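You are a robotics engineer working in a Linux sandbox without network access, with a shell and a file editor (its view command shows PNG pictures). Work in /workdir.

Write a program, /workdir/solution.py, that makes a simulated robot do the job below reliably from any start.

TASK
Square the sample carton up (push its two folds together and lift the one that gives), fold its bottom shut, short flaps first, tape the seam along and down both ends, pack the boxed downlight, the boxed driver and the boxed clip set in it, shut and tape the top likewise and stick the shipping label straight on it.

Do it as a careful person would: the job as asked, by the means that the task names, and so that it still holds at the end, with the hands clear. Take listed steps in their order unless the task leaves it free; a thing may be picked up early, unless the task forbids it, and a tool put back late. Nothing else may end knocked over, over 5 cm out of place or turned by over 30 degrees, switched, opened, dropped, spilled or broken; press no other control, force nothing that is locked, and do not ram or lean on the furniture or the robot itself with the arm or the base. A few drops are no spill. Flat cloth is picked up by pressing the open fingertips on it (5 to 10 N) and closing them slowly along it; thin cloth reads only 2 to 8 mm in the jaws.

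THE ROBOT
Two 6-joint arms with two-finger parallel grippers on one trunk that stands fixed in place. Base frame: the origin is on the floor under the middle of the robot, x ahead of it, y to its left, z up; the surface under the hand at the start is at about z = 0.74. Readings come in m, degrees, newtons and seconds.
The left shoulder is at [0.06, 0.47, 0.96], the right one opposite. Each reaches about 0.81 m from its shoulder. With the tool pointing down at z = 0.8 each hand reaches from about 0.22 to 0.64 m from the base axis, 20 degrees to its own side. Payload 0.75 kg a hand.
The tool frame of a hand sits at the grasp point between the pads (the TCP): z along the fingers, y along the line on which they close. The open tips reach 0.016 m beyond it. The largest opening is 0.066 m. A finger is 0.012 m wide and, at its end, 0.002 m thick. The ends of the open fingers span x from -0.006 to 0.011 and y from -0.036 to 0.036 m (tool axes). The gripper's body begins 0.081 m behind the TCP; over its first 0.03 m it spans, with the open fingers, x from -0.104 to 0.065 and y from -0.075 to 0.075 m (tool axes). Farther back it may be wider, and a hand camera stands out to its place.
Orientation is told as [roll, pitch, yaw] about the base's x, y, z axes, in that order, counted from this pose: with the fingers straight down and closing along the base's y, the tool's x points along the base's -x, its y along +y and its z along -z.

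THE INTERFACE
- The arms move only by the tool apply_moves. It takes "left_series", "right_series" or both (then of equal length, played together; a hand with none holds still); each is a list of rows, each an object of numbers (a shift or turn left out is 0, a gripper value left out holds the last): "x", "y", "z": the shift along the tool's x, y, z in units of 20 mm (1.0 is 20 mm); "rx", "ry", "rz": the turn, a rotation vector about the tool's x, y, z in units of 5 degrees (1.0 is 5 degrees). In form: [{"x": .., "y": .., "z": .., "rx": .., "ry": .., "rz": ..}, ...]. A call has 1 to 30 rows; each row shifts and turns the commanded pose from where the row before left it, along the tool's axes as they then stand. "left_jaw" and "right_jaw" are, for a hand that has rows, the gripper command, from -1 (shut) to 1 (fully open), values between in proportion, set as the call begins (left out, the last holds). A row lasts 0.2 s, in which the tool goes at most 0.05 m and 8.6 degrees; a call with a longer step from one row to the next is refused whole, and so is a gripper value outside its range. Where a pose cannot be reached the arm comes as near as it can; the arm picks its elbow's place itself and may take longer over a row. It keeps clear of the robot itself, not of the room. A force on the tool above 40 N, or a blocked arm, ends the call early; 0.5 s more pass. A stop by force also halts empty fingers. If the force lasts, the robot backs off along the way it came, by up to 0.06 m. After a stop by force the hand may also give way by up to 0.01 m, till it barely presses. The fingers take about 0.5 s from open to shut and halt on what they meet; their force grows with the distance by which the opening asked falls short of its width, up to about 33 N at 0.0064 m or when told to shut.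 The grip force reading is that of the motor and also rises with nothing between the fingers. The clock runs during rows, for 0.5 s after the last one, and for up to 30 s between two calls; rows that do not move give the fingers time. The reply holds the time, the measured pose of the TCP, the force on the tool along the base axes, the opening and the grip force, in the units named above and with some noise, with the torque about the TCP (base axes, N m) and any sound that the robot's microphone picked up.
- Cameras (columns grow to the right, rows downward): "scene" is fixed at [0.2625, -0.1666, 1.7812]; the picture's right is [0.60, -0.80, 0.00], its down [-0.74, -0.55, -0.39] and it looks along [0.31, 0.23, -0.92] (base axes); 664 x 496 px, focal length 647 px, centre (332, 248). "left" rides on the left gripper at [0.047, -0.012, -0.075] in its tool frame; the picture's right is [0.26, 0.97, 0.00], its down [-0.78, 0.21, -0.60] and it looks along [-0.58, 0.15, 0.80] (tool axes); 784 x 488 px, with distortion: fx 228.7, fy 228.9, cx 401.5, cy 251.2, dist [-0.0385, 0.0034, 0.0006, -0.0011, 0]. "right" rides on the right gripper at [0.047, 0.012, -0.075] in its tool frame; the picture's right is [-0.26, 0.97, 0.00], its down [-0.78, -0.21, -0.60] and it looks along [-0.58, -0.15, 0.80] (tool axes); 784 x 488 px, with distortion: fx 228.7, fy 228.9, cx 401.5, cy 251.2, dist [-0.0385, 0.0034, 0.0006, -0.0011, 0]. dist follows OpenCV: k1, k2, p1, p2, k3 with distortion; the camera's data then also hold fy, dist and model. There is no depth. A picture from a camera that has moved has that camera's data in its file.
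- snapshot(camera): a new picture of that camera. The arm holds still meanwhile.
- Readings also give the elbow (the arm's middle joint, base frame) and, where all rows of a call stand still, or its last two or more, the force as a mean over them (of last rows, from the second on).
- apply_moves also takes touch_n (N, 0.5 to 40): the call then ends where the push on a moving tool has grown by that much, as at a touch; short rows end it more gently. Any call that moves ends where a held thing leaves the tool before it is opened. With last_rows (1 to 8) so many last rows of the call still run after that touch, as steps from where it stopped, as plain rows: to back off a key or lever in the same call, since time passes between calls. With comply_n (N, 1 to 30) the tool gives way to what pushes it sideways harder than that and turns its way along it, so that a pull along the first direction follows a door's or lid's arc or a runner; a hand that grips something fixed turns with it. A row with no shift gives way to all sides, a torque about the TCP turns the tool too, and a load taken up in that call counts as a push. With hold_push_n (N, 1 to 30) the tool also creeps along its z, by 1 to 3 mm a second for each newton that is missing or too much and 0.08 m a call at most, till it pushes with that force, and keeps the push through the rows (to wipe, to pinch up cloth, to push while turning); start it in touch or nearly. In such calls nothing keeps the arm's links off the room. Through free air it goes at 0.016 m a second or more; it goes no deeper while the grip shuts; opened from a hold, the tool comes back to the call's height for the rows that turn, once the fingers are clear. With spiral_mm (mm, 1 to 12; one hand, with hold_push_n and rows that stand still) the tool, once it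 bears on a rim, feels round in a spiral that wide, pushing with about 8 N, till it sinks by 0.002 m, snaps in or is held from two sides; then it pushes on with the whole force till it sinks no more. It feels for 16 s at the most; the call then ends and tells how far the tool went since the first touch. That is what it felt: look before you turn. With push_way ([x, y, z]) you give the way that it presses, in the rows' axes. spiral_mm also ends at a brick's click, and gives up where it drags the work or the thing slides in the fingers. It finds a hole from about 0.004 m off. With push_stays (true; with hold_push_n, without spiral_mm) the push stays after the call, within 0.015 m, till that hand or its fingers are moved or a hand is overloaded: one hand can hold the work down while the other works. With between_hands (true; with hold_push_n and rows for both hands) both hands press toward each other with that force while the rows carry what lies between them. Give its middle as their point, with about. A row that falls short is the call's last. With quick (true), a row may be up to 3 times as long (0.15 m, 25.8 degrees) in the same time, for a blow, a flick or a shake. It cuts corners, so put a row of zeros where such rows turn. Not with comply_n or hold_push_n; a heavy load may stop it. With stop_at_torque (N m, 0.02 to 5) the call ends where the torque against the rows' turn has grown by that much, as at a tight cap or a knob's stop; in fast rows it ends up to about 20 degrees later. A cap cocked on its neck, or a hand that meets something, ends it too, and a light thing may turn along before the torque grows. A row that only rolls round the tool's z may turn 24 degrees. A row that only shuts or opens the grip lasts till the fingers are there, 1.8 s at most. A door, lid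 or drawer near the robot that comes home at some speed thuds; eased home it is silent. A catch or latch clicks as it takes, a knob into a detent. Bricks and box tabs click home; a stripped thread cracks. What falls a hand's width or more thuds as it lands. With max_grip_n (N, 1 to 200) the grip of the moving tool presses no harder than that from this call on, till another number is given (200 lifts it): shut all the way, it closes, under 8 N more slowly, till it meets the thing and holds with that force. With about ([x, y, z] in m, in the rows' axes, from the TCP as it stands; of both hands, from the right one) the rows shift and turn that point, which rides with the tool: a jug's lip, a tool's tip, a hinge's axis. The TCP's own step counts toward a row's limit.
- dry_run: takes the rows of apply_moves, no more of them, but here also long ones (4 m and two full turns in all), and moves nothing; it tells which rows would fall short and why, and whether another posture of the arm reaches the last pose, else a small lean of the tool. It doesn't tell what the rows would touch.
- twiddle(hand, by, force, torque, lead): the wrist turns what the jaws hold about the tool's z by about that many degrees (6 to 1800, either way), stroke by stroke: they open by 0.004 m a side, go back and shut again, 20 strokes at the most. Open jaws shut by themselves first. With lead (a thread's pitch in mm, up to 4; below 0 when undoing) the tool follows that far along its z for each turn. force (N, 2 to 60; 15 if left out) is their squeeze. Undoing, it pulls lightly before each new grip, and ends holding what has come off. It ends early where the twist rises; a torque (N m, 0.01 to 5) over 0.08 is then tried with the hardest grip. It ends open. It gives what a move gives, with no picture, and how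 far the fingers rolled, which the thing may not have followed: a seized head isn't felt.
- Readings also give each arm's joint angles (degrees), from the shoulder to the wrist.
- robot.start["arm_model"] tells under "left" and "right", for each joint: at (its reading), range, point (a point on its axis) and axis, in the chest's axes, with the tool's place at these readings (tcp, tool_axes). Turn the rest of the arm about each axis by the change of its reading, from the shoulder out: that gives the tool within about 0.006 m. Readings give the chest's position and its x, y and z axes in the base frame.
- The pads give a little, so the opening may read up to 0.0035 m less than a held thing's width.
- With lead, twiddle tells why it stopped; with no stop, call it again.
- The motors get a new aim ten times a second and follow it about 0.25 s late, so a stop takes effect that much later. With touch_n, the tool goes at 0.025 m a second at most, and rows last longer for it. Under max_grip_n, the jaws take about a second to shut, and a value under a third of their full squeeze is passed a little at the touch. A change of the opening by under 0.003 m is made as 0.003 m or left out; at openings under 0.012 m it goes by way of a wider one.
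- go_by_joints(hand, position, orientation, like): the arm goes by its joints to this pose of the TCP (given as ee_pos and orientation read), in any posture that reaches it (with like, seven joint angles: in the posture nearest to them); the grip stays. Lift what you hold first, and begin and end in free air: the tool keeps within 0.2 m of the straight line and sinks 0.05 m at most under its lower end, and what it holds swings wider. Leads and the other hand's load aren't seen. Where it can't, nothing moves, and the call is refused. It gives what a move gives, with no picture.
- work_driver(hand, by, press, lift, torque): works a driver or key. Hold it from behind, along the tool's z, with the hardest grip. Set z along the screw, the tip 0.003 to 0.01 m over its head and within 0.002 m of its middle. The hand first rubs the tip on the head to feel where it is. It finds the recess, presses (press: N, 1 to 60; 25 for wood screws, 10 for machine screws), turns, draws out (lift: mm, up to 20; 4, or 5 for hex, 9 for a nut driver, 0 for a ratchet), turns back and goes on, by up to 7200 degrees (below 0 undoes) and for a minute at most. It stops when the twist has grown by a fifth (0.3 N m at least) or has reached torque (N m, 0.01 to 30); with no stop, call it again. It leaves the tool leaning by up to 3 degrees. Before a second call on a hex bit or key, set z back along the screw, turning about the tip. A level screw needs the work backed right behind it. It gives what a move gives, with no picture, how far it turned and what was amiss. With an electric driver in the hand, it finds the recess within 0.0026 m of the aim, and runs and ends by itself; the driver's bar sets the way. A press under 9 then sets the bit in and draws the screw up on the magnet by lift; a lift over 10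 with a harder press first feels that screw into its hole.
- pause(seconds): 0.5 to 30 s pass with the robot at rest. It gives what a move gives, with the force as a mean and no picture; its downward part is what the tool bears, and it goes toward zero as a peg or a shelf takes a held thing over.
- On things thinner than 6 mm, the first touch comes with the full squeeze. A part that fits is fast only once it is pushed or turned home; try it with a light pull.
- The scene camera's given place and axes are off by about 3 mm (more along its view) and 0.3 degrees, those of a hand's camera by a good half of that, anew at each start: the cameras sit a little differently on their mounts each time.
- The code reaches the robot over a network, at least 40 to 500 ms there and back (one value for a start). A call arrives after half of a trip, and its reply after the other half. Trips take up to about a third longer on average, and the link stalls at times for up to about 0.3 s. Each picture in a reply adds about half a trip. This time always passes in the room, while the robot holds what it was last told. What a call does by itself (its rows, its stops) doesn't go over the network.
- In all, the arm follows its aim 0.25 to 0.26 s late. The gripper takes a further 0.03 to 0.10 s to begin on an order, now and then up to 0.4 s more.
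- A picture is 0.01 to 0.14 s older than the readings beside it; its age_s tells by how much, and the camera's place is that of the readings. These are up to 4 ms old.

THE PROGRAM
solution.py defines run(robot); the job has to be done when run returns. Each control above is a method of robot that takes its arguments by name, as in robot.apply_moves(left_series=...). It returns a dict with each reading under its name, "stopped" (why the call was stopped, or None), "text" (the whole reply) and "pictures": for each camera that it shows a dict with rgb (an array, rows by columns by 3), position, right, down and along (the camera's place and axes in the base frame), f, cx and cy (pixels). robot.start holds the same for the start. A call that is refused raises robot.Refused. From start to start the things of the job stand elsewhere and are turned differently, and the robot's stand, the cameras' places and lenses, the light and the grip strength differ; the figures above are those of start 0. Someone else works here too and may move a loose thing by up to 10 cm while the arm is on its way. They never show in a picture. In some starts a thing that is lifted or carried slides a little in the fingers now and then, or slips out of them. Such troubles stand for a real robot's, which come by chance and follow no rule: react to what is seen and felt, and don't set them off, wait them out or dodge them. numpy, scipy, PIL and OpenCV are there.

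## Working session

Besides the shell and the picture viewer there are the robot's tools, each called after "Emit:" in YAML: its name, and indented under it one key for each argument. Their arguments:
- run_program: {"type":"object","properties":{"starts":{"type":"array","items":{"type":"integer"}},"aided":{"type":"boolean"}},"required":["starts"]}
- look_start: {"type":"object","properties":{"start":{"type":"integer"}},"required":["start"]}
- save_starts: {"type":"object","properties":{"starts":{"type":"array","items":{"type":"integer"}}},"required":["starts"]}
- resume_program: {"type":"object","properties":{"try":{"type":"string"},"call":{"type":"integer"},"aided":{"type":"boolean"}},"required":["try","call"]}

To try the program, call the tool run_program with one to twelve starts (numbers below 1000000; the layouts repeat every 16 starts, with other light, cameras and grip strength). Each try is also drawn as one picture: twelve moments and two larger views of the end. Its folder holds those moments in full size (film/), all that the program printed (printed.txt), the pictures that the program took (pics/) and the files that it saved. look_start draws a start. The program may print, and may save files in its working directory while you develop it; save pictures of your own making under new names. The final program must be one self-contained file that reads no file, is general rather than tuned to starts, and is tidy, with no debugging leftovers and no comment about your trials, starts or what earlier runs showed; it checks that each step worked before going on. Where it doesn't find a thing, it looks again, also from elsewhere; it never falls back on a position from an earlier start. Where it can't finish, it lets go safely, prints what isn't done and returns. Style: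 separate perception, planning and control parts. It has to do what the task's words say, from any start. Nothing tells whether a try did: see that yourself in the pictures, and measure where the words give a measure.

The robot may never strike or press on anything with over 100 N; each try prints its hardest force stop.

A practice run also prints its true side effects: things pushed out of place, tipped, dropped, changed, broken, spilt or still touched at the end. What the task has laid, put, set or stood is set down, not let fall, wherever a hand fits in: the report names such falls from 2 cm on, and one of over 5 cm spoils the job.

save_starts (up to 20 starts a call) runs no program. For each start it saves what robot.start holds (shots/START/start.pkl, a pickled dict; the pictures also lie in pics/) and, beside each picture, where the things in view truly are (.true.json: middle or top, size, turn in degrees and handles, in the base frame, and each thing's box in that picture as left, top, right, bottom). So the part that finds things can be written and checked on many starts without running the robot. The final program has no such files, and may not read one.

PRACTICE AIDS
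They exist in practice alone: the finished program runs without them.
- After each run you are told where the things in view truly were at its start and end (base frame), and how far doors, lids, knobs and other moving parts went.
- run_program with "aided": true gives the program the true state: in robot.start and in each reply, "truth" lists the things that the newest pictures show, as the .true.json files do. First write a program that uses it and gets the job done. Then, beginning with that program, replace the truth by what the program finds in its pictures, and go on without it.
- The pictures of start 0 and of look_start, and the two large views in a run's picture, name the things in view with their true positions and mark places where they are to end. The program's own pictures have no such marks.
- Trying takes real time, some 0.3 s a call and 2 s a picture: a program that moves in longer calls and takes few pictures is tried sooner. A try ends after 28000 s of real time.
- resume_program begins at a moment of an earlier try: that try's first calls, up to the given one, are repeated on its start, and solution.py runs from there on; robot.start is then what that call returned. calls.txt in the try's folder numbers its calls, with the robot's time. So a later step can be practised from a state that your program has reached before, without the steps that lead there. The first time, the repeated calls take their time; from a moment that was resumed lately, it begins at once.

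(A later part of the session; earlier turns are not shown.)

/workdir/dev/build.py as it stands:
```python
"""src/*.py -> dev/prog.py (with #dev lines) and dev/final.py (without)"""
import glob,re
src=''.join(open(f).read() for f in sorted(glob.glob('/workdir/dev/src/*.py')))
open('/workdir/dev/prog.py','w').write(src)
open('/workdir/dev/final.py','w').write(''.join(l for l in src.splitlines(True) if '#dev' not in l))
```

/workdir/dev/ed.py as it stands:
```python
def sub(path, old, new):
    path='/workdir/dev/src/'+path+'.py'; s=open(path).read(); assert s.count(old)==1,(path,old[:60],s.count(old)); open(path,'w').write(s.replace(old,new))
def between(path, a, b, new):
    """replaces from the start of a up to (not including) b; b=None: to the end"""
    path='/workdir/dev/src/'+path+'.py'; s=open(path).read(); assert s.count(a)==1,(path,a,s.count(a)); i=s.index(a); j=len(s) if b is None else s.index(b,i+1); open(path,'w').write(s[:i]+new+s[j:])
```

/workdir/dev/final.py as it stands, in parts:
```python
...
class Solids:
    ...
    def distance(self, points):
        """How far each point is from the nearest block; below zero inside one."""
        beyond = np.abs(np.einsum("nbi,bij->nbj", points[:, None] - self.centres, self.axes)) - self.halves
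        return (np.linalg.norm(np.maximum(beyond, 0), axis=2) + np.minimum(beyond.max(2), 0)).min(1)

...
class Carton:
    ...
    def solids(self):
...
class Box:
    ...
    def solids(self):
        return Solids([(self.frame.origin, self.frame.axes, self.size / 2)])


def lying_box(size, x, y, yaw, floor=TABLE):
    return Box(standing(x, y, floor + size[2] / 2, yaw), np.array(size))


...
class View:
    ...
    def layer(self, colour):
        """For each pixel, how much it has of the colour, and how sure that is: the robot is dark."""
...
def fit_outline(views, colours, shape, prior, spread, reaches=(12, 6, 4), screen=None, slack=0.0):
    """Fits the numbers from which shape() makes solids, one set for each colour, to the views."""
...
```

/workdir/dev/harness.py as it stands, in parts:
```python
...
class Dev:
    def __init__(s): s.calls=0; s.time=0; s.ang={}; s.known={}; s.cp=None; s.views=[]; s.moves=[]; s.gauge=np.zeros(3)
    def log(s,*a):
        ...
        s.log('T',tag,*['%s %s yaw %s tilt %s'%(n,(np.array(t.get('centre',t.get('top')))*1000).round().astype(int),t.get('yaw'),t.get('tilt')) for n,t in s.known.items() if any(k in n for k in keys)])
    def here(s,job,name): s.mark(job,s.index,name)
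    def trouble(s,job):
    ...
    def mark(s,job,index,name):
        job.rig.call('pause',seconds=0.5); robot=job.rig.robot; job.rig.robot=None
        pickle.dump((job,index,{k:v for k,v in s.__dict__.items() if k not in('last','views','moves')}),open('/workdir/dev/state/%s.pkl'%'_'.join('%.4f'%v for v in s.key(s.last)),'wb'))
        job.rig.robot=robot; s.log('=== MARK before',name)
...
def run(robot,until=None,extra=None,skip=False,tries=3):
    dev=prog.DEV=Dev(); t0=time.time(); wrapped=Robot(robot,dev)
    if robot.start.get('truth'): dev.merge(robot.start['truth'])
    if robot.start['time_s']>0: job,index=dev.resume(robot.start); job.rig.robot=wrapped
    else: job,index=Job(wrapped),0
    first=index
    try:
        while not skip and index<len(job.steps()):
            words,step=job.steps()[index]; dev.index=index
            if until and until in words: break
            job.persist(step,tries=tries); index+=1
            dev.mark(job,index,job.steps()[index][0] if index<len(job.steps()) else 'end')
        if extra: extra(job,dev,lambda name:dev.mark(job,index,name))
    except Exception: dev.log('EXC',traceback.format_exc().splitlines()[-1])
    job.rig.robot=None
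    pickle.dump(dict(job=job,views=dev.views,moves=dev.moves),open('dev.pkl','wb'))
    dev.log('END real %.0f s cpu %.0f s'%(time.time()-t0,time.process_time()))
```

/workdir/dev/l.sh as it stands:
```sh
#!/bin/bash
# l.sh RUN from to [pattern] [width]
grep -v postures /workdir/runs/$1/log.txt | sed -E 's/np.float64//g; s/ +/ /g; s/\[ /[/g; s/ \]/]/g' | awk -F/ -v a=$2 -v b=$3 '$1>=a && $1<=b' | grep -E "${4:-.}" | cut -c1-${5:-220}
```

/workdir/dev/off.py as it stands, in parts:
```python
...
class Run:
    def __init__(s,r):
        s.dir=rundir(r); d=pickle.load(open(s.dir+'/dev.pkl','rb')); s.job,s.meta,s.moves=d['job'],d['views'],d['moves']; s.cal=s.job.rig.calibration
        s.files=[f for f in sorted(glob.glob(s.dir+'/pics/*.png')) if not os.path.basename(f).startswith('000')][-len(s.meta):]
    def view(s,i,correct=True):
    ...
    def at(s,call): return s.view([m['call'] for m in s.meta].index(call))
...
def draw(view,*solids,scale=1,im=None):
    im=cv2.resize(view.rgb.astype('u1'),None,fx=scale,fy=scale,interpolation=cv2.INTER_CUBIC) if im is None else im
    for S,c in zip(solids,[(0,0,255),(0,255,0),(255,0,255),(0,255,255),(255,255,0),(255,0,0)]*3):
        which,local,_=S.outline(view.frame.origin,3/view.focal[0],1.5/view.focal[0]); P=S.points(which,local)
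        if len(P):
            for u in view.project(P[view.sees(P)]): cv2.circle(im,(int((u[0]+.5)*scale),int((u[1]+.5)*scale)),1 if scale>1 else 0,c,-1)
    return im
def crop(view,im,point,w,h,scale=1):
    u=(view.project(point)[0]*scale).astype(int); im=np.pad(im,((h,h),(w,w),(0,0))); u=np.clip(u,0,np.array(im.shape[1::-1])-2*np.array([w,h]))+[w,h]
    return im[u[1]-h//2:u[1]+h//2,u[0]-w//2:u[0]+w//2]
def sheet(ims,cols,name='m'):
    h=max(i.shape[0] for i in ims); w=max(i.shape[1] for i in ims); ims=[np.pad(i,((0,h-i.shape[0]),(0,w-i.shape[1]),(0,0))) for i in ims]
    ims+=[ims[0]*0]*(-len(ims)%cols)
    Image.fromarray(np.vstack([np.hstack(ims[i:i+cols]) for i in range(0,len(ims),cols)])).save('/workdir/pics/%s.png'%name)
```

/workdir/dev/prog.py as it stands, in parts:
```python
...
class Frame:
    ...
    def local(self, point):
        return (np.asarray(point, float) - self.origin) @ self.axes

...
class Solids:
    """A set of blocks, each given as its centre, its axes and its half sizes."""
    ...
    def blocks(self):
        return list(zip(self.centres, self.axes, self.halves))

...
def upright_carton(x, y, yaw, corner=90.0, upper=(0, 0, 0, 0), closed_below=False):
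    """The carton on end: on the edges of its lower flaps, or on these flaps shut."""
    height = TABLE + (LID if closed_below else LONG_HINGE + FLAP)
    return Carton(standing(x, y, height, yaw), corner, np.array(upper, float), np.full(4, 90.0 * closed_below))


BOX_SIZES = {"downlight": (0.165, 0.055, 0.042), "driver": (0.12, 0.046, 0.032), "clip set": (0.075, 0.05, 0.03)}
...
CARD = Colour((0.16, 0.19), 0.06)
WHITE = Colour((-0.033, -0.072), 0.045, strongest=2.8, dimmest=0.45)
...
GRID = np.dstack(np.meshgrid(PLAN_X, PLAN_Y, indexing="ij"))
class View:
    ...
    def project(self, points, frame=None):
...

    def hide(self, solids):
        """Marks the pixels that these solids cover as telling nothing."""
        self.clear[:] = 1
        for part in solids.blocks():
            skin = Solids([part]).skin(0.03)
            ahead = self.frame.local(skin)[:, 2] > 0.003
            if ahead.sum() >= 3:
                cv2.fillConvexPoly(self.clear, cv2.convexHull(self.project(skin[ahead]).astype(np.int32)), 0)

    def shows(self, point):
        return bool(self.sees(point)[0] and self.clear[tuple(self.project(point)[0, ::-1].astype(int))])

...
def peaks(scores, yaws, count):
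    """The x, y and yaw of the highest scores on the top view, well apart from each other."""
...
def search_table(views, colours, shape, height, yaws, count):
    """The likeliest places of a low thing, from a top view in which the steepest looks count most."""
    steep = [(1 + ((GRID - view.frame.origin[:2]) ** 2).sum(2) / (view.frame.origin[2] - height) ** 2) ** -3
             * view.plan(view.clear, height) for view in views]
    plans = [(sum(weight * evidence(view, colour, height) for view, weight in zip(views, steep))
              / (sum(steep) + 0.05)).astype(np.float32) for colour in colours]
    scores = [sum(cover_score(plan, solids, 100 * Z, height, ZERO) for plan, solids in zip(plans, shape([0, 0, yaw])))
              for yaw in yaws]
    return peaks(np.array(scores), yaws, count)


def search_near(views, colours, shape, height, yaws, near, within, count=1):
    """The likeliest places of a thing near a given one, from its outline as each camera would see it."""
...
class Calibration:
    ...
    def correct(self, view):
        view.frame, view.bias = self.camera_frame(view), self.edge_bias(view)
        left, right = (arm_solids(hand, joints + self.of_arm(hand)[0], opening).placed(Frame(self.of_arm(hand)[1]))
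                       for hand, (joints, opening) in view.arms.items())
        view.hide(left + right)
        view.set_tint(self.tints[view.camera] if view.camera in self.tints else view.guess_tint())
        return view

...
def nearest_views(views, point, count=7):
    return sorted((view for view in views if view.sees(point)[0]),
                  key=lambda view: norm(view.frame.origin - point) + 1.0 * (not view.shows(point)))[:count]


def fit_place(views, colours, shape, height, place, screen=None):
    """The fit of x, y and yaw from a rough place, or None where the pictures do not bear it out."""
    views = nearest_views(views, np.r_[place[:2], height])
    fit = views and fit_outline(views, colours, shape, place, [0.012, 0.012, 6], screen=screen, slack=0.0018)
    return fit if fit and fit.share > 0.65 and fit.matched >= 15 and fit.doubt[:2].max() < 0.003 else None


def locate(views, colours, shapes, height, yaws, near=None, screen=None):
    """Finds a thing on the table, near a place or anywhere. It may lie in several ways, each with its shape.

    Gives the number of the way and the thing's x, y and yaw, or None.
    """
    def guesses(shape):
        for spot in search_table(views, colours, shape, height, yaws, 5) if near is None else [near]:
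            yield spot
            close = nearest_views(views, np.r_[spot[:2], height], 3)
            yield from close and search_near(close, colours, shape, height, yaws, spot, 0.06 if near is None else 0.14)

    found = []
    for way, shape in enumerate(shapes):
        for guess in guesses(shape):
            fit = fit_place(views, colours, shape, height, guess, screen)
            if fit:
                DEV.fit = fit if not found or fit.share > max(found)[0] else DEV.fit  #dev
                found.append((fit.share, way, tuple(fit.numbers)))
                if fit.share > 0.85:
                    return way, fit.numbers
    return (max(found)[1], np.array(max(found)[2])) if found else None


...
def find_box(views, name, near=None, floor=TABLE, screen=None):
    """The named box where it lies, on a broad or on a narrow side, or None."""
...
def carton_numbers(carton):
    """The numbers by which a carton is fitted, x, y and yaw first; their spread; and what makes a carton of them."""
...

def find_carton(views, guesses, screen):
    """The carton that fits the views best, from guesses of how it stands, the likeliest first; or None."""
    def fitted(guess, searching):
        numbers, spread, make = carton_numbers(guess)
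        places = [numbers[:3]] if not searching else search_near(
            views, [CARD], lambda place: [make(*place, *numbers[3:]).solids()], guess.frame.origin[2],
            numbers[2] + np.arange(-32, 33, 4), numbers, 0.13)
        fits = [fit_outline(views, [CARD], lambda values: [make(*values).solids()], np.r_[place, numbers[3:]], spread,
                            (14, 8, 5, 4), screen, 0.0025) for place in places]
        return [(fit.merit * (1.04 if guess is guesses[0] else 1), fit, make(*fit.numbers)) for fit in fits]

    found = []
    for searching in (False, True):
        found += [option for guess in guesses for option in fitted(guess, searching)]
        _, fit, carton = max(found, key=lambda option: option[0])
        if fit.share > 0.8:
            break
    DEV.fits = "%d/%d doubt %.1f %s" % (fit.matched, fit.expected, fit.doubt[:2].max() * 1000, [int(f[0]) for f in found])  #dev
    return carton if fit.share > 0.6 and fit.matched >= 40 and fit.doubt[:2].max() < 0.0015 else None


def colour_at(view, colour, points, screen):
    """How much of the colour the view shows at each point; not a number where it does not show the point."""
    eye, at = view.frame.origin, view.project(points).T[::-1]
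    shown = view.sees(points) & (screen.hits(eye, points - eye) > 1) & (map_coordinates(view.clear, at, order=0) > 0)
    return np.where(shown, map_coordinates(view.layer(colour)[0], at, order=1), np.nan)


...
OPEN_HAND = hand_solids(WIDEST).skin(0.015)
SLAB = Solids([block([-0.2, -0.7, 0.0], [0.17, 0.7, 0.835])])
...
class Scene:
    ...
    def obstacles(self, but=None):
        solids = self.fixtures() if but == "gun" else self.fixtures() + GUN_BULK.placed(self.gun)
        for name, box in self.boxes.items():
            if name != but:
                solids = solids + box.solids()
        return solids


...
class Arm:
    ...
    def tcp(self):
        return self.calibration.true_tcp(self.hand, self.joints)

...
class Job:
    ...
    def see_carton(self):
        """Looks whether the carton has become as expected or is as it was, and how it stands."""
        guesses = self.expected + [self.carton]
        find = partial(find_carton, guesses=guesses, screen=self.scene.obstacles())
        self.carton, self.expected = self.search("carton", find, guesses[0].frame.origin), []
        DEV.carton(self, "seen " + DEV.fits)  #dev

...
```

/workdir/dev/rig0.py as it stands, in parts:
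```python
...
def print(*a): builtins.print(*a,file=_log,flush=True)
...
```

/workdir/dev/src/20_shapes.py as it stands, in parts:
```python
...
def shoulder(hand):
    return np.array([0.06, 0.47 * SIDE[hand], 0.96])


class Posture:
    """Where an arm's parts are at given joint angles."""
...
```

View /workdir/pics/m.png

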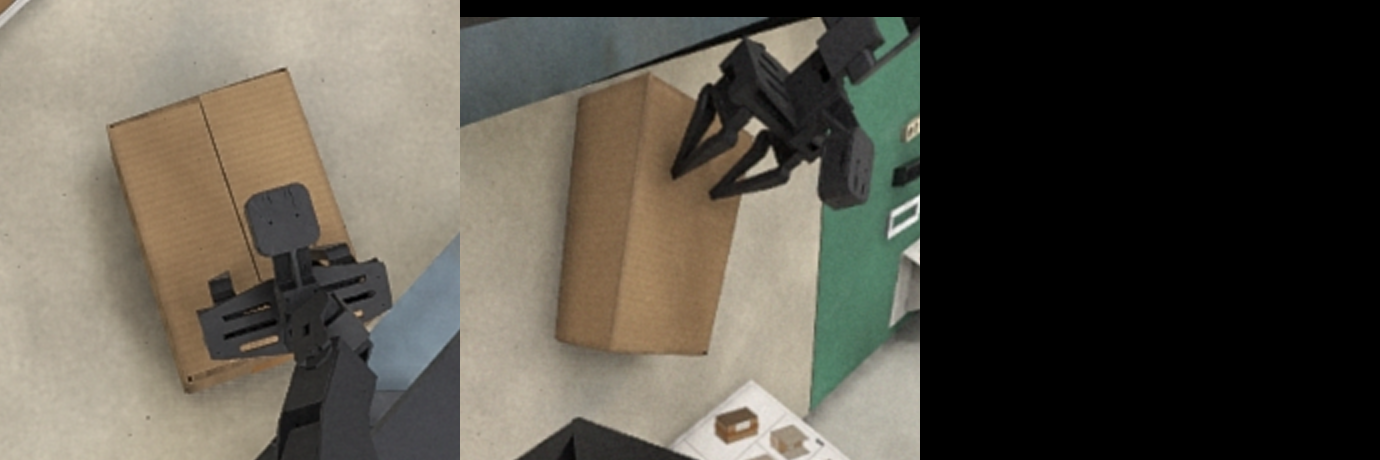

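```bash
cd /workdir && echo "== 10"; dev/l.sh 091_start10 60 135 "T est|TROUB|at |has |OPEN" 150 | head -14; dev/l.sh 091_start10 490 603 "T |TROUB|at |has |OPEN|SETT|l \[|HEARD" 170 | head -24; echo "== 12";  dev/l.sh 091_start12 60 505 "T est.*downl|TROUB|at down|has down|drawn" 150; echo "== 0 3"; dev/l.sh 091_start0 70 100 "driver|OPEN|HEARD" 150;  dev/l.sh 091_start3 70 100 "driver|OPEN|HEARD" 150;  sed -n '/^JOINT_RANGES/,+2p' dev/src/*.py
```

```text
== 10
65/100 C flat est [465 -105 746] yaw 83.3 th 2 up [0 0 0 0] | true [464 -102 747] yaw 83.2 top [99 -12 0] th=2
69/119 T est [457. 314. 761.] 28 boxed downlight [457 318 761] yaw -152.0 tilt 0
69/119 T est [287. 175. 756.] 106 boxed driver [287 178 756] yaw -74.0 tilt 0
69/119 T est [296. 340. 755.] 63 boxed clip set [296 343 755] yaw 62.0 tilt 0
72/119 C flat est [466 -105 746] yaw 83.3 th 2 up [0 0 0 0] | true [464 -101 747] yaw 83.2 top [99 -12 0] th=2
77/125 T est [459. 314. 761.] 28 boxed downlight [457 318 761] yaw -152.0 tilt 0
86/141 at downlight l [460 314 760] miss [1 -1 2 0 0 0] F [0 0 1] op 54 q [23 32 102 -4 46 52] |
87/143 has downlight l [458 314 839] miss [-1 0 -4 0 0 0] F [1 -1 -5] op 54 q [23 23 99 -4 58 52] |
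95/154 T est [168. -539. 768.] -89 boxed downlight [455 324 761] yaw 150.0 tilt 0
95/154 TROUBLE Trouble the downlight does not lie where it was set make_room:2205 <genexpr>:2205 set_aside:2224 transfer:2261
106/167 T est [455. 321. 761.] -30 boxed downlight [455 324 761] yaw 150.0 tilt 0
106/167 T est [287. 175. 756.] 106 boxed driver [287 178 756] yaw -74.0 tilt 0
106/167 T est [296. 340. 755.] 63 boxed clip set [296 343 755] yaw 62.0 tilt 0
109/167 C flat est [466 -105 746] yaw 83.3 th 2 up [0 0 0 0] | true [464 -101 745] yaw 83.3 top [99 -12 0] th=2
490/1046 l [361 119 812] miss [1 0 3 0 -1 0] F [-2 10 4] op 66 q [26 46 121 -72 -78 15] | r [362 -59 810] miss [2 0 1 0 0 0] F [-2 -10 2] op 0 q [33 43 114 -61 -63 23] |
506/1070 T est [456. 321. 761.] -30 boxed downlight [455 324 761] yaw 150.0 tilt 0
511/1078 T est [455. 321. 761.] -30 boxed downlight [455 324 761] yaw 150.0 tilt 0
516/1091 at downlight l [456 320 757] miss [-1 0 -1 0 0 0] F [1 -1 7] op 54 q [21 27 116 3 24 -15] |
517/1093 has downlight l [444 326 836] miss [-3 0 -6 0 1 0] F [0 0 -6] op 54 q [20 14 116 0 37 -12] |
529/1113 T in boxed downlight [362 3 777] yaw 180.0 tilt 20
529/1113 l [361 -3 772] miss [1 4 -1 0 0 0] F [-1 2 0] op 54 q [60 40 89 -8 27 66] |
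538/1128 T inside 0.86 boxed downlight [364 -21 768] yaw -174.0 tilt 0 boxed driver [274 442 756] yaw -1.0 tilt 0 boxed clip set [296 343 755] yaw 62.0 tilt 0
547/1135 T est [274. 438. 756.] 179 boxed driver [274 442 756] yaw -1.0 tilt 0
553/1143 T est [278. 439. 756.] 180 boxed driver [274 442 756] yaw -1.0 tilt 0
554/1145 TEXT apply_moves left hand out of reach, approached as far as the arm can: row 3 (row 3: the arm would meet the robot's body; short by 0.024 m and 1.0 degrees)
554/1145 SETTLE left 0.025 [2.9 -0.1 -23.3] [-0.3 -0.5 1.4]
555/1146 TEXT apply_moves left hand out of reach, approached as far as the arm can: row 1 (row 1: the arm would meet the robot's body; short by 0.01 m and 1.0 degrees)
555/1146 SETTLE left 0.012 [3. -0.2 -23.2] [0.3 -0.1 2.1]
555/1146 TROUBLE Trouble the left hand is held up by something pack:2641 put_in:2663 pick_box:2270 move:1916 settle:1949
555/1146 l [272 439 806] miss [-3 0 23 0 0 0] F [0 0 2] op 66 q [11 -8 154 -7 28 -166] |
569/1156 T est [274. 438. 756.] 179 boxed driver [274 442 756] yaw -1.0 tilt 0
575/1164 T est [278. 439. 756.] 180 boxed driver [274 442 756] yaw -1.0 tilt 0
576/1166 TEXT apply_moves left hand out of reach, approached as far as the arm can: row 3 (row 3: the arm would meet the robot's body; short by 0.022 m and 1.0 degrees)
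576/1166 SETTLE left 0.025 [0.7 0.1 -20.8] [1.3 -0.7 2.6]
577/1167 TEXT apply_moves left hand out of reach, approached as far as the arm can: row 1 (row 1: the arm would meet the robot's body; short by 0.011 m and 1.0 degrees)
577/1167 SETTLE left 0.012 [0.8 0.1 -20.7] [0.5 -1.1 1.8]
577/1167 TROUBLE Trouble the left hand is held up by something pack:2641 put_in:2663 pick_box:2270 move:1916 settle:1949
577/1167 l [274 438 803] miss [-1 0 21 0 0 0] F [0 -1 2] op 66 q [11 -7 153 -7 27 -165] |
== 12
69/114 T est [651. 134. 761.] 66 boxed downlight [651 137 761] yaw 67.0 tilt 0
103/166 T est [654. 134. 761.] 67 boxed downlight [651 137 761] yaw 67.0 tilt 0
110/178 drawn l [567 182 776] miss [4 -2 0 0 -1 0] F [8 -5 5] op 66 q [31 47 72 -4 46 89] |
115/181 T est [592. 168. 761.] 66 boxed downlight [590 171 761] yaw 65.0 tilt 0
120/185 T est [591. 168. 761.] 65 boxed downlight [590 171 761] yaw 65.0 tilt 0
127/197 at downlight l [593 168 757] miss [0 1 -1 0 0 0] F [3 -1 4] op 57 q [31 60 49 -4 62 94] |
128/198 has downlight l [581 174 830] miss [-4 3 -12 0 1 0] F [0 0 -6] op 57 q [31 51 50 -4 70 93] |
150/231 T est [598. 416. 761.] 150 boxed downlight [595 420 761] yaw 150.0 tilt 0
477/967 T est [596. 415. 761.] 150 boxed downlight [595 420 761] yaw 150.0 tilt 0
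482/973 T est [830. -113. 761.] 171 boxed downlight [595 420 761] yaw 150.0 tilt 0
482/973 TROUBLE Trouble the downlight has been moved pack:2641 put_in:2663 pick_box:2268
496/984 T est [830. -118. 768.] 171 boxed downlight [595 420 761] yaw 150.0 tilt 0
496/984 TROUBLE OutOfReach the downlight cannot be taken so that it goes into the carton pack:2641 plan_putting_in:2659
505/984 T est [830. -118. 768.] 172 boxed downlight [595 420 761] yaw 150.0 tilt 0
505/984 TROUBLE OutOfReach the downlight cannot be taken so that it goes into the carton pack:2641 plan_putting_in:2659
== 0 3
77/124 T est [392. 308. 756.] 4 boxed driver [390 306 756] yaw -177.0 tilt 0
83/135 at driver l [389 308 747] miss [-2 1 -1 0 0 0] F [2 -1 -2] op 0 q [26 27 117 1 37 30] |
84/137 has driver l [391 308 832] miss [0 0 -1 0 0 0] F [0 -1 -4] op 0 q [26 15 114 1 51 30] |
84/137 TROUBLE Trouble the driver is not in the hand make_room:2205 <genexpr>:2205 set_aside:2224 transfer:2258 pick_box:2278
95/146 T est [432. 238. 756.] 3 boxed driver [429 237 756] yaw -178.0 tilt 0
77/117 T est [406. 172. 756.] 120 boxed driver [406 170 756] yaw 120.0 tilt 0
85/130 at driver l [407 172 749] miss [1 0 1 0 0 0] F [0 -1 -2] op 0 q [41 38 93 2 48 163] |
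86/132 has driver l [405 174 831] miss [-1 2 -2 0 0 0] F [-1 -1 -3] op 0 q [41 28 92 2 59 163] |
86/132 TROUBLE Trouble the driver is not in the hand make_room:2205 <genexpr>:2205 set_aside:2224 transfer:2258 pick_box:2278
97/143 T est [401. 255. 756.] 120 boxed driver [402 253 756] yaw 120.0 tilt 0
JOINT_RANGES = np.array([[-175, 175], [-104, 70], [24, 178], [-175, 175], [-105, 126], [-175, 175]], float)
WIDEST = 0.066
FINGERTIP = Frame([0.0, 0.0, 0.015])
```

```bash
cd /workdir && grep -l "meet the robot" runs/*/log.txt | tr '\n' ' '; grep -h "TEXT" runs/09[01]*/log.txt | cut -c1-200 | sed -E 's/^[0-9/]+ //' | sed -E 's/[0-9.]+/N/g' | sort | uniq -c; cat > /tmp/a.py <<'EOF'
from off import *
for q in ([11,-8,154,-7,28,-166],):
    P=Posture('left',np.array(q,float)); sk=P.tcp.at(OPEN_HAND); d=np.hypot(*(sk[:,:2]-[0.06,0.47]).T); i=d.argmin(); print(d[i]*1000,sk[i]*1000,SLAB.distance(sk).min()*1000, sk[SLAB.distance(sk).argmin()]*1000, P.wrist*1000)
# closest approaches in all moves of run 091
for s in (0,2,3,4,6,7,8,9,10,11,12,13):
    R=Run('091_start%d'%s); best=[]
    for m in R.moves:
        sk=Posture(m[0],m[2]).tcp.at(OPEN_HAND); d=np.hypot(*(sk[:,:2]-shoulder(m[0])[:2]).T); i=d.argmin()
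        if sk[i,2]<1.0: best.append((round(d[i]*1000),round(sk[i,2]*1000),round(SLAB.distance(sk).min()*1000),m[6],int(m[2][2])))
    print(s,sorted(best)[:2],sorted(best,key=lambda b:b[2])[:2])
EOF
./py /tmp/a.py; sed -n '/^def hand_solids/,/^def flat_carton/p' dev/src/20_shapes.py | head -40
```

```text
runs/084_start11/log.txt runs/091_start10/log.txt       6 TEXT apply_moves left hand out of reach, approached as far as the arm can: row N (row N: the arm would meet the robot's body; short by N m and N degrees)
      2 TEXT apply_moves right hand out of reach, approached as far as the arm can: row N (row N: the arm can't take that pose from this posture; short by N m and N degrees)
70.54249090393748 [130.5 471.2 947.5] 60.96119327103425 [230.5 382.4 842.2] [ 241.5  434.7 1016.6]
0 [(219, 884, 76, 419, 137), (221, 884, 77, 418, 136)] [(437, 978, 73, 260, 77), (219, 884, 76, 419, 137)]
2 [(168, 997, 161, 469, 126), (170, 996, 161, 850, 126)] [(224, 874, 5, 98, 120), (225, 873, 5, 100, 120)]
3 [(172, 997, 159, 404, 125), (174, 915, 62, 117, 133)] [(429, 977, 57, 254, 77), (177, 905, 59, 121, 132)]
4 [(211, 869, 31, 146, 131), (213, 882, 45, 145, 130)] [(225, 867, 30, 139, 125), (227, 867, 31, 140, 125)]
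6 [(187, 923, 54, -557, 141), (188, 923, 55, 554, 141)] [(435, 900, 5, 659, 77), (199, 958, 28, 561, 141)]
7 [(162, 974, 42, -567, 133), (162, 974, 42, 564, 133)] [(413, 942, -6, 891, 51), (171, 889, 8, 574, 134)]
8 [(244, 831, 132, 244, 129), (246, 830, 134, 242, 129)] [(424, 868, 88, 145, 81), (420, 857, 88, 149, 82)]
9 [(170, 993, 158, 820, 126), (173, 996, 162, 418, 126)] [(433, 897, 8, 645, 78), (246, 865, 21, 114, 128)]
10 [(68, 973, 68, -552, 152), (68, 973, 68, 549, 152)] [(302, 858, 33, 119, 115), (151, 840, 39, 125, 149)]
11 [(190, 846, 80, 470, 137), (191, 845, 80, 468, 137)] [(424, 903, 13, 600, 80), (366, 978, 27, 727, 103)]
12 [(218, 886, 82, 454, 137), (219, 886, 80, 456, 137)] [(444, 985, 77, 292, 77), (219, 886, 80, 456, 137)]
13 [(195, 886, 54, 483, 143), (197, 885, 53, 484, 142)] [(432, 904, 15, 682, 77), (249, 865, 22, 133, 127)]
def hand_solids(opening):
    """The hand in its tool frame: fingers, rail, body, cameras and wrist."""
    blocks = [block([-0.027, -0.077, -0.103], [0.027, 0.077, -0.078]),
              block([-0.043, -0.02, -0.14], [0.01, 0.02, -0.1]),
              block([-0.12, -0.028, -0.143], [-0.06, 0.028, -0.1]),
              block([0.04, -0.025, -0.098], [0.064, 0.025, -0.076]),
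              block([-0.04, -0.04, -0.23], [0.04, 0.04, -0.14])]
    for side, (low, high, wide, thick) in itertools.product(
            (-1, 1), ((0.005, 0.015, 0.007, 0.005), (-0.01, 0.005, 0.011, 0.01),
                      (-0.03, -0.01, 0.018, 0.017), (-0.078, -0.03, 0.028, 0.027))):
        blocks.append(([0, side * (opening + thick) / 2, (low + high) / 2], np.eye(3),
                       [wide, thick / 2, (high - low) / 2]))
    return Solids(blocks)


def arm_solids(hand, joints, opening):
    posture = Posture(hand, joints)
    links = [((a + b) / 2, axes_along(b - a, posture.hinges[1]), [thick, thick, norm(b - a) / 2])
             for a, b, thick in ((posture.shoulder, posture.elbow, 0.045), (posture.elbow, posture.wrist, 0.035))]
    return hand_solids(opening).placed(posture.tcp) + Solids(links)


# ======================================================================================
# The things' shapes
# ======================================================================================

LENGTH, WIDTH, BOARD, FLAP, FLAP_INSET = 0.24, 0.17, 0.0035, 0.086, 0.003
SHORT_HINGE, LONG_HINGE = 0.047, 0.0505
LID = LONG_HINGE + BOARD
SHORT, LONG = slice(0, 2), slice(2, 4)


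@dataclass
class Carton:
    """The carton about its middle: x along its length, y along its width, z toward its upper end.

    Flaps are counted +x, -x (short) and +y, -y (long); each has an angle from 0 (in line with its
    wall) to 90 (shut). The corner angle is 90 when the carton is square and near 0 when it is flat.
    """
    frame: Frame
```

```bash
cd /workdir && grep -H "TEXT.*right hand" runs/09[01]*/log.txt | cut -c1-230; cat > /tmp/a.py <<'EOF'
from off import *
ims=[]
for r,call,place in (('091_start10',95,(0.455,0.321,150)),('091_start12',482,(0.597,0.416,150))):
    R=Run(r); cs=[m['call'] for m in R.meta if call-3<m['call']<=call]; V=[R.at(c) for c in cs]
    b=lying_box(BOX_SIZES['downlight'],*place)
    for v in V:
        f=fit_outline([v],[WHITE],lambda p:[lying_box(b.size,*p).solids()],place,[0.012,0.012,6],slack=0.0018); print(r,v.camera,f.matched,f.expected,f.numbers*[1e3,1e3,1],f.doubt*[1e3,1e3,1])
        im=draw(v,b.solids(),scale=1); sh,su=v.layer(WHITE); 
        ims.append(np.vstack([crop(v,im,b.frame.origin,220,200),crop(v,(np.dstack([sh,su*0.5,sh])*255).astype('u1'),b.frame.origin,220,200)]))
    f=fit_outline(V,[WHITE],lambda p:[lying_box(b.size,*p).solids()],place,[0.012,0.012,6],slack=0.0018); print(r,'all',f.matched,f.expected,f.numbers*[1e3,1e3,1],f.doubt*[1e3,1e3,1])
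sheet(ims,6)
EOF
./py /tmp/a.py
```

```text
runs/091_start8/log.txt:253/517 TEXT apply_moves right hand out of reach, approached as far as the arm can: row 1 (row 1: the arm can't take that pose from this posture; short by 0.0 m and 3.0 degrees)
runs/091_start8/log.txt:278/565 TEXT apply_moves right hand out of reach, approached as far as the arm can: row 1 (row 1: the arm can't take that pose from this posture; short by 0.0 m and 3.0 degrees)
091_start10 scene 29 50 [454.6 321.  149.9] [0.5 0.4 0.4]
091_start10 left 60 86 [459.7 318.6 149.8] [0.3 0.2 0.1]
091_start10 right 18 18 [453.6 322.2 150.3] [1.5 2.4 2.6]
091_start10 all 84 150 [457.5 319.8 149.8] [0.2 0.1 0.1]
091_start12 scene 33 33 [594.9 414.6 150.2] [0.6 0.5 0.6]
091_start12 left 63 82 [597.9 417.4 149.4] [0.2 0.1 0.1]
091_start12 right 7 13 [598.4 425.1 151.7] [2.7 3.6 3.5]
091_start12 all 76 127 [597.7 416.7 150. ] [0.2 0.1 0.1]
```

View /workdir/pics/m.png

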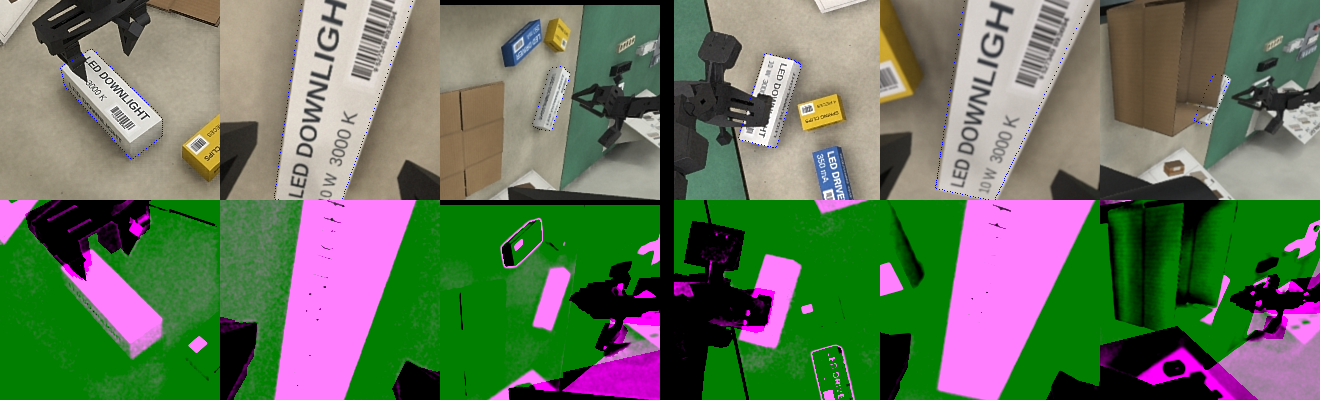

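```bash
cd /workdir && grep -n "^LEAFLET" -A2 dev/src/20_shapes.py; grep -n "^def disc" -A6 dev/src/20_shapes.py; cat > /tmp/e.py <<'EOF'
from ed import *
# silhouettes
between('30_perception','    def hide(self, solids):','    def shows(self','''    def covered(self, solids):
        """The pixels that these solids cover."""
        image = np.zeros(self.light.shape, np.uint8)
        for part in solids.blocks():
            skin = Solids([part]).skin(0.03)
            ahead = self.frame.local(skin)[:, 2] > 0.003
            if ahead.sum() >= 3:
                cv2.fillConvexPoly(image, cv2.convexHull(np.rint(self.project(skin[ahead])).astype(np.int32)), 1)
        return image

''')
sub('30_perception','view.hide(left + right)','view.clear = 1 - view.covered(left + right)')
between('30_perception','def find_carton(views','def colour_at','''def looks_likelier(views, solids, others):
    """Whether the views clearly show card where only these solids would be, or none where only the others would."""
    gain = area = 0.0
    for view in views:
        share, sure = view.layer(CARD)
        here, there = view.covered(solids), view.covered(others)
        for sign, only in ((1, here > there), (-1, there > here)):
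            only = cv2.erode(only.astype(np.uint8), np.ones((4, 4), np.uint8)) * sure
            gain, area = gain + sign * (only * (2 * share - 1)).sum(), area + only.sum()
    DEV.gains = getattr(DEV, "gains", []) + [(int(gain), int(area))]  #dev
    return gain > 40 + 0.15 * area


def find_carton(views, guesses, screen):
    """The carton that fits the views, from guesses of how it stands, the likeliest first; or None."""
    def fitted(guess, searching):
        numbers, spread, make = carton_numbers(guess)
        places = [numbers[:3]] if not searching else search_near(
            views, [CARD], lambda place: [make(*place, *numbers[3:]).solids()], guess.frame.origin[2],
            numbers[2] + np.arange(-32, 33, 4), numbers, 0.13)
        fits = [fit_outline(views, [CARD], lambda values: [make(*values).solids()], np.r_[place, numbers[3:]], spread,
                            (14, 8, 5, 4), screen, 0.0025) for place in places]
        return [(fit, make(*fit.numbers)) for fit in fits]

    found, DEV.gains = [], []  #dev
    found = []
    for searching in (False, True):
        found += [option for guess in guesses for option in fitted(guess, searching)]
        best = max(fit.merit for fit, _ in found)
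        (fit, carton), *rivals = [option for option in found if option[0].merit >= best - 0.3 * abs(best)]
        for other_fit, other in rivals:
            if looks_likelier(views, other.solids(), carton.solids()):
                fit, carton = other_fit, other
        if fit.share > 0.8:
            break
    DEV.fits = "%d/%d doubt %.1f %s %s" % (fit.matched, fit.expected, fit.doubt[:2].max() * 1000, [int(f[0].merit) for f in found], DEV.gains)  #dev
    return carton if fit.share > 0.6 and fit.matched >= 40 and fit.doubt[:2].max() < 0.0015 else None


''')
sub('60_job','''        guesses = self.expected + [self.carton]
''','''        guesses = self.expected + [self.carton]
        DEV.guessed(self, guesses)  #dev
''')
sub('30_perception','''def fit_place(views, colours, shape, height, place, screen=None):
    """The fit of x, y and yaw from a rough place, or None where the pictures do not bear it out."""
    views = nearest_views(views, np.r_[place[:2], height])
    fit = views and fit_outline(views, colours, shape, place, [0.012, 0.012, 6], screen=screen, slack=0.0018)''','''def fit_place(views, colours, shape, height, place, screen=None, lenient=False):
    """The fit of x, y and yaw from a rough place, or None where the pictures do not bear it out."""
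    views = nearest_views(views, np.r_[place[:2], height])
    reaches, slack = ((12, 8, 6), 0.004) if lenient else ((12, 6, 4), 0.0018)
    fit = views and fit_outline(views, colours, shape, place, [0.012, 0.012, 6], reaches, screen, slack)''')
sub('30_perception','fit = fit_place(views, colours, shape, height, guess, screen)','fit = fit_place(views, colours, shape, height, guess, screen, lenient=near is not None)')
sub('30_perception','''            for yaw in yaws]
    return peaks(np.array(scores), yaws, count)


def search_near''','''            for yaw in yaws]
    return peaks(np.array(scores) * (np.abs(GRID[..., 0] - 0.47) < 0.27), yaws, count)


def search_near''')
EOF
./py /tmp/e.py; python3 - <<'EOF'
import re
s=open('/workdir/dev/harness.py').read()
s=s.replace("    def here(s,job,name)","    def guessed(s,job,guesses): s.asks.append((s.calls,list(guesses),job.scene.obstacles()))\n    def here(s,job,name)")
s=s.replace("s.views=[]; s.moves=[];","s.views=[]; s.moves=[]; s.asks=[];").replace("('last','views','moves')","('last','views','moves','asks')").replace("moves=dev.moves)","moves=dev.moves,asks=dev.asks)")
open('/workdir/dev/harness.py','w').write(s)
s=open('/workdir/dev/off.py').read()
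s=s.replace("s.cal=s.job.rig.calibration","s.cal=s.job.rig.calibration; s.asks=d.get('asks')")
open('/workdir/dev/off.py','w').write(s)
EOF
grep -n "DEV" dev/build.py dev/src/10_geometry.py; grep -n "\.hide(" dev/*.py dev/src/*.py | grep -v "prog.py\|final" ; python3 dev/build.py; cat > /tmp/a.py <<'EOF'
from off import *
class D: pass
prog.DEV=D()
def views(R,call): return [R.at(m['call']) for m in R.meta if call-3<m['call']<=call]
def t(r,call,place,corner,closed,flaps):
    R=Run(r); V=views(R,call); G=[upright_carton(*place,corner,np.array(f,float),closed) for f in flaps]; t0=time.time()
    c=find_carton(V,G,R.job.scene.obstacles()); print(r,call,len(V),c and c.upper.round(),prog.DEV.fits,'%.1fs'%(time.time()-t0))
S=[(75,75,0,0),(75,20,0,0),(20,75,0,0),(0,0,0,0)]; L=[(90,90,90,90),(90,90,40,90),(90,90,90,45),(90,90,45,45),(87,87,0,44)]
t('091_start0',588,(.417,-.031,91.3),88,True,S)
t('091_start0',571,(.417,-.031,91.3),88,True,S)
t('091_start6',622,(.383,-.038,91.3),88,True,S)
t('091_start6',602,(.383,-.038,91.3),88,True,S)
t('091_start6',695,(.385,-.042,150.5),88,True,L)
t('091_start6',703,(.385,-.042,150.5),88,True,L)
t('091_start6',674,(.385,-.042,150.5),88,True,L)
t('091_start13',318,(.388,-.041,151),91,False,L)
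t('091_start13',326,(.388,-.041,151),91,False,L)
for r,call,place in (('091_start10',95,(0.455,0.321,150)),('091_start12',482,(0.597,0.416,150))):
    R=Run(r); V=views(R,call)
    for near in (place,np.array(place)+[0.07,-0.05,20],None):
        b=find_box(V,'downlight',None if near is None else np.array(near)); print(r,b and (b.frame.origin*1000,b.frame.yaw,prog.DEV.fit.matched,prog.DEV.fit.expected))
EOF
./py /tmp/a.py
```

```text
225:LEAFLET_HALF = 0.21
226:LEAFLET = Solids([block([0.0, -LEAFLET_HALF, 0.0], [0.05, LEAFLET_HALF, 0.32])]).placed(Frame(axes=turn(Y, 33)))
091_start0 588 3 [75. 75. -1. -0.] 250/282 doubt 0.3 [234, 251, 222, 205] [(-361, 1199), (-1210, 1248), (-3504, 4710)] 0.6s
091_start0 571 3 [ 1.  5.  1. -0.] 230/245 doubt 0.4 [174, 190, 181, 222] [(1723, 1761), (-252, 4169), (1682, 2952)] 0.6s
091_start6 622 3 [75. 75. -0. -0.] 236/265 doubt 0.3 [221, 204, 210, 173] [(-1095, 1409), (-1447, 1514), (-4465, 5495)] 0.6s
091_start6 602 3 [ 2.  1.  0. -1.] 220/237 doubt 0.4 [172, 167, 189, 211] [(1431, 1468), (-11, 3546), (2738, 3540)] 0.5s
091_start6 695 2 [90. 90. 90. 90.] 111/115 doubt 0.4 [109, 115, 109, 102, 75] [(-44, 46), (0, 0), (-37, 38)] 0.5s
091_start6 703 3 [90. 90. 54. 53.] 174/195 doubt 0.3 [140, 152, 153, 163, 110] [(90, 148), (32, 266), (118, 126)] 0.6s
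091_start6 674 3 [87. 87.  0. 44.] 223/236 doubt 0.3 [112, 91, 145, 135, 216] [] 0.5sTraceback (most recent call last):
  File "/tmp/a.py", line 16, in <module>
    t('091_start13',318,(.388,-.041,151),91,False,L)
    ~^^^^^^^^^^^^^^^^^^^^^^^^^^^^^^^^^^^^^^^^^^^^^^^
  File "/tmp/a.py", line 6, in t
    R=Run(r); V=views(R,call); G=[upright_carton(*place,corner,np.array(f,float),closed) for f in flaps]; t0=time.time()
                ~~~~~^^^^^^^^
  File "/tmp/a.py", line 4, in views
    def views(R,call): return [R.at(m['call']) for m in R.meta if call-3<m['call']<=call]
                               ~~~~^^^^^^^^^^^
  File "/workdir/dev/off.py", line 17, in at
    def at(s,call): return s.view([m['call'] for m in s.meta].index(call))
                           ~~~~~~^^^^^^^^^^^^^^^^^^^^^^^^^^^^^^^^^^^^^^^^^
  File "/workdir/dev/off.py", line 13, in view
    m=s.meta[i]; f=s.files[i]; pic=json.load(open(f[:-4]+'.json')); pic['rgb']=np.array(Image.open(f)); assert m['camera'] in f
                                                                                                               ^^^^^^^^^^^^^^^^
AssertionError
```

```bash
cd /workdir && sed -i "s#sorted(glob.glob(s.dir+'/pics/\*.png'))#sorted(glob.glob(s.dir+'/pics/*.png'),key=lambda f:int(os.path.basename(f).split('_')[0]))#" dev/off.py && cat > /tmp/e.py <<'EOF'
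from ed import *
between('30_perception','def find_carton(views','def colour_at','''def find_carton(views, guesses, screen):
    """The carton that fits the views, from guesses of how it stands, the likeliest first; or None."""
    def fitted(guess, searching):
        numbers, spread, make = carton_numbers(guess)
        places = [numbers[:3]]
        if searching:
            places += search_near(views, [CARD], lambda place: [make(*place, *numbers[3:]).solids()],
                                  guess.frame.origin[2], numbers[2] + np.arange(-32, 33, 4), numbers, 0.13)
        fit = max((fit_outline(views, [CARD], lambda values: [make(*values).solids()], np.r_[place, numbers[3:]], spread,
                               (14, 8, 5, 4), screen, 0.0025) for place in places), key=lambda fit: fit.merit)
        return fit, make(*fit.numbers)

    DEV.gains = []  #dev
    for searching in (False, True):
        found = [fitted(guess, searching) for guess in guesses]
        best = max(fit.merit for fit, _ in found)
        (fit, carton), *rivals = [option for option in found if option[0].merit >= best - 0.3 * abs(best)]
        for other_fit, other in rivals:
            if looks_likelier(views, other.solids(), carton.solids()):
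                fit, carton = other_fit, other
        if fit.share > 0.8:
            break
    DEV.fits = "%d/%d doubt %.1f %s %s" % (fit.matched, fit.expected, fit.doubt[:2].max() * 1000, [int(f[0].merit) for f in found], DEV.gains)  #dev
    return carton if fit.share > 0.6 and fit.matched >= 40 and fit.doubt[:2].max() < 0.0015 else None


''')
EOF
./py /tmp/e.py; python3 dev/build.py; ./py /tmp/a.py | tail -8; cat dev/dry_more.py
```

```text
091_start13 318 2 [90. 90. 90. 90.] 84/103 doubt 0.6 [74, 83, 58, 57, 48] [(-136, 150), (-806, 816)] 0.5s
091_start13 326 3 [90. 90. 55. 53.] 189/199 doubt 0.3 [146, 162, 168, 184, 131] [(301, 434), (-28, 1084), (269, 655), (-3633, 3860)] 0.7s
091_start10 (array([457.6, 319.8, 761. ]), 149.79305543900858, 130, 150)
091_start10 (array([457.6, 319.8, 761. ]), 149.7993213975163, 130, 150)
091_start10 None
091_start12 (array([597.7, 416.7, 761. ]), 150.02119382447808, 122, 128)
091_start12 (array([597.7, 416.7, 761. ]), 150.03489161676077, 122, 128)
091_start12 (array([597.8, 417.3, 761. ]), 149.33919202884024, 90, 127)
import os
GUN_SKIN=GUN_BULK.skin(0.015); HANG=eval(os.environ.get('HANG','[(-6,1,0),(0,9,5),(0,12,-20)]'))
def see_held_gun(s):
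    r,d,p=HANG[min(s.pries,2)]; G=GUN_GRIP.origin
    s.hang=np.array([0.007*s.pries,0,0,r,d,p]); s.right.tool=gun_as_tool(s.hang)
def see_gun(s,*a): s.pries=0; return s.scene.gun
def tape_wall(s,end):
    a,b=WALL_STOPS[end][::2]
    F=s.carton.frame; s.see_held_gun(); s.rig.move(right=[F@on_wall(end,a,gap=0.006),F@on_wall(end,a,14,4.5),F@on_wall(end,b,17,4.5),F@on_wall(end,b,5,gap=0.01)]); s.pries+=1; s.see_held_gun()
DryJob.seat_gun=lambda s:None
DryJob.see_held_gun,DryJob.see_gun,DryJob.tape_wall=see_held_gun,see_gun,tape_wall
def held(s,q,sk,op):
    if s.holding.get('right')=='gun' and s.right.weight and s.right.tool is not FINGERTIP:
        sc=s.job.scene; P=(Posture('right',q['right']).tcp@s.right.tool@Frame(-ROLLER)).at(GUN_SKIN)
        s.note('G fixt',sc.obstacles(but='gun').distance(P).min(),0.012); s.note('G left',arm_solids('left',q['left'],op['left']).distance(P).min(),0.015)
        if norm(P.mean(0)[:2]-s.job.carton.frame.origin[:2])>0.36 or 1: s.note('r carton',s.job.carton.solids().distance(sk['right']).min(),0.01)
DryRig.held=held
_pack=Job.put_in
def put_in(s,name,*p):
    s.rig.watch_carton=True; _ap=s.approach; s.approach=lambda *a,**k:Job.approach(s,*a,**k); _pack(s,name,*p); s.carton.inside=name; s.rig.watch_carton=False; del s.approach
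DryJob.put_in=put_in
prog.seen_inside=lambda views,carton,name:1.0*(getattr(carton,'inside',None)==name)
FROM=os.environ.get('SKIP')
if FROM: DryJob.return_gun=lambda s:None; DryJob.tape_seam=lambda s:(s.rig.move(left=[s.left.aim.pushing().shifted(0.06*Z)]),s.park('left'))
DryJob.see_label=lambda s,near,*a:near
prog.fit_held_label=lambda views,held,droops,screen:held
_lab=Job.lay_label
def lay_label(s):
    s.rig.watch_carton=True; s.approach=lambda *a,**k:Job.approach(s,*a,**k); _lab(s); s.rig.watch_carton=False; del s.approach; s.notes+=[l for l in prog.DEV.lines if 'label grip' in l]
DryJob.lay_label=lay_label
if os.environ.get('LABEL'):
    def only_label(s):
        s.work=choose_work_place(s.scene); s.scene.boxes={}; s.carton=upright_carton(*s.work,SEAM,90,[90]*4,True)
    DryJob.steps=lambda s:[('',lambda:only_label(s)),('label',s.lay_label),('press',s.press_label)]
```

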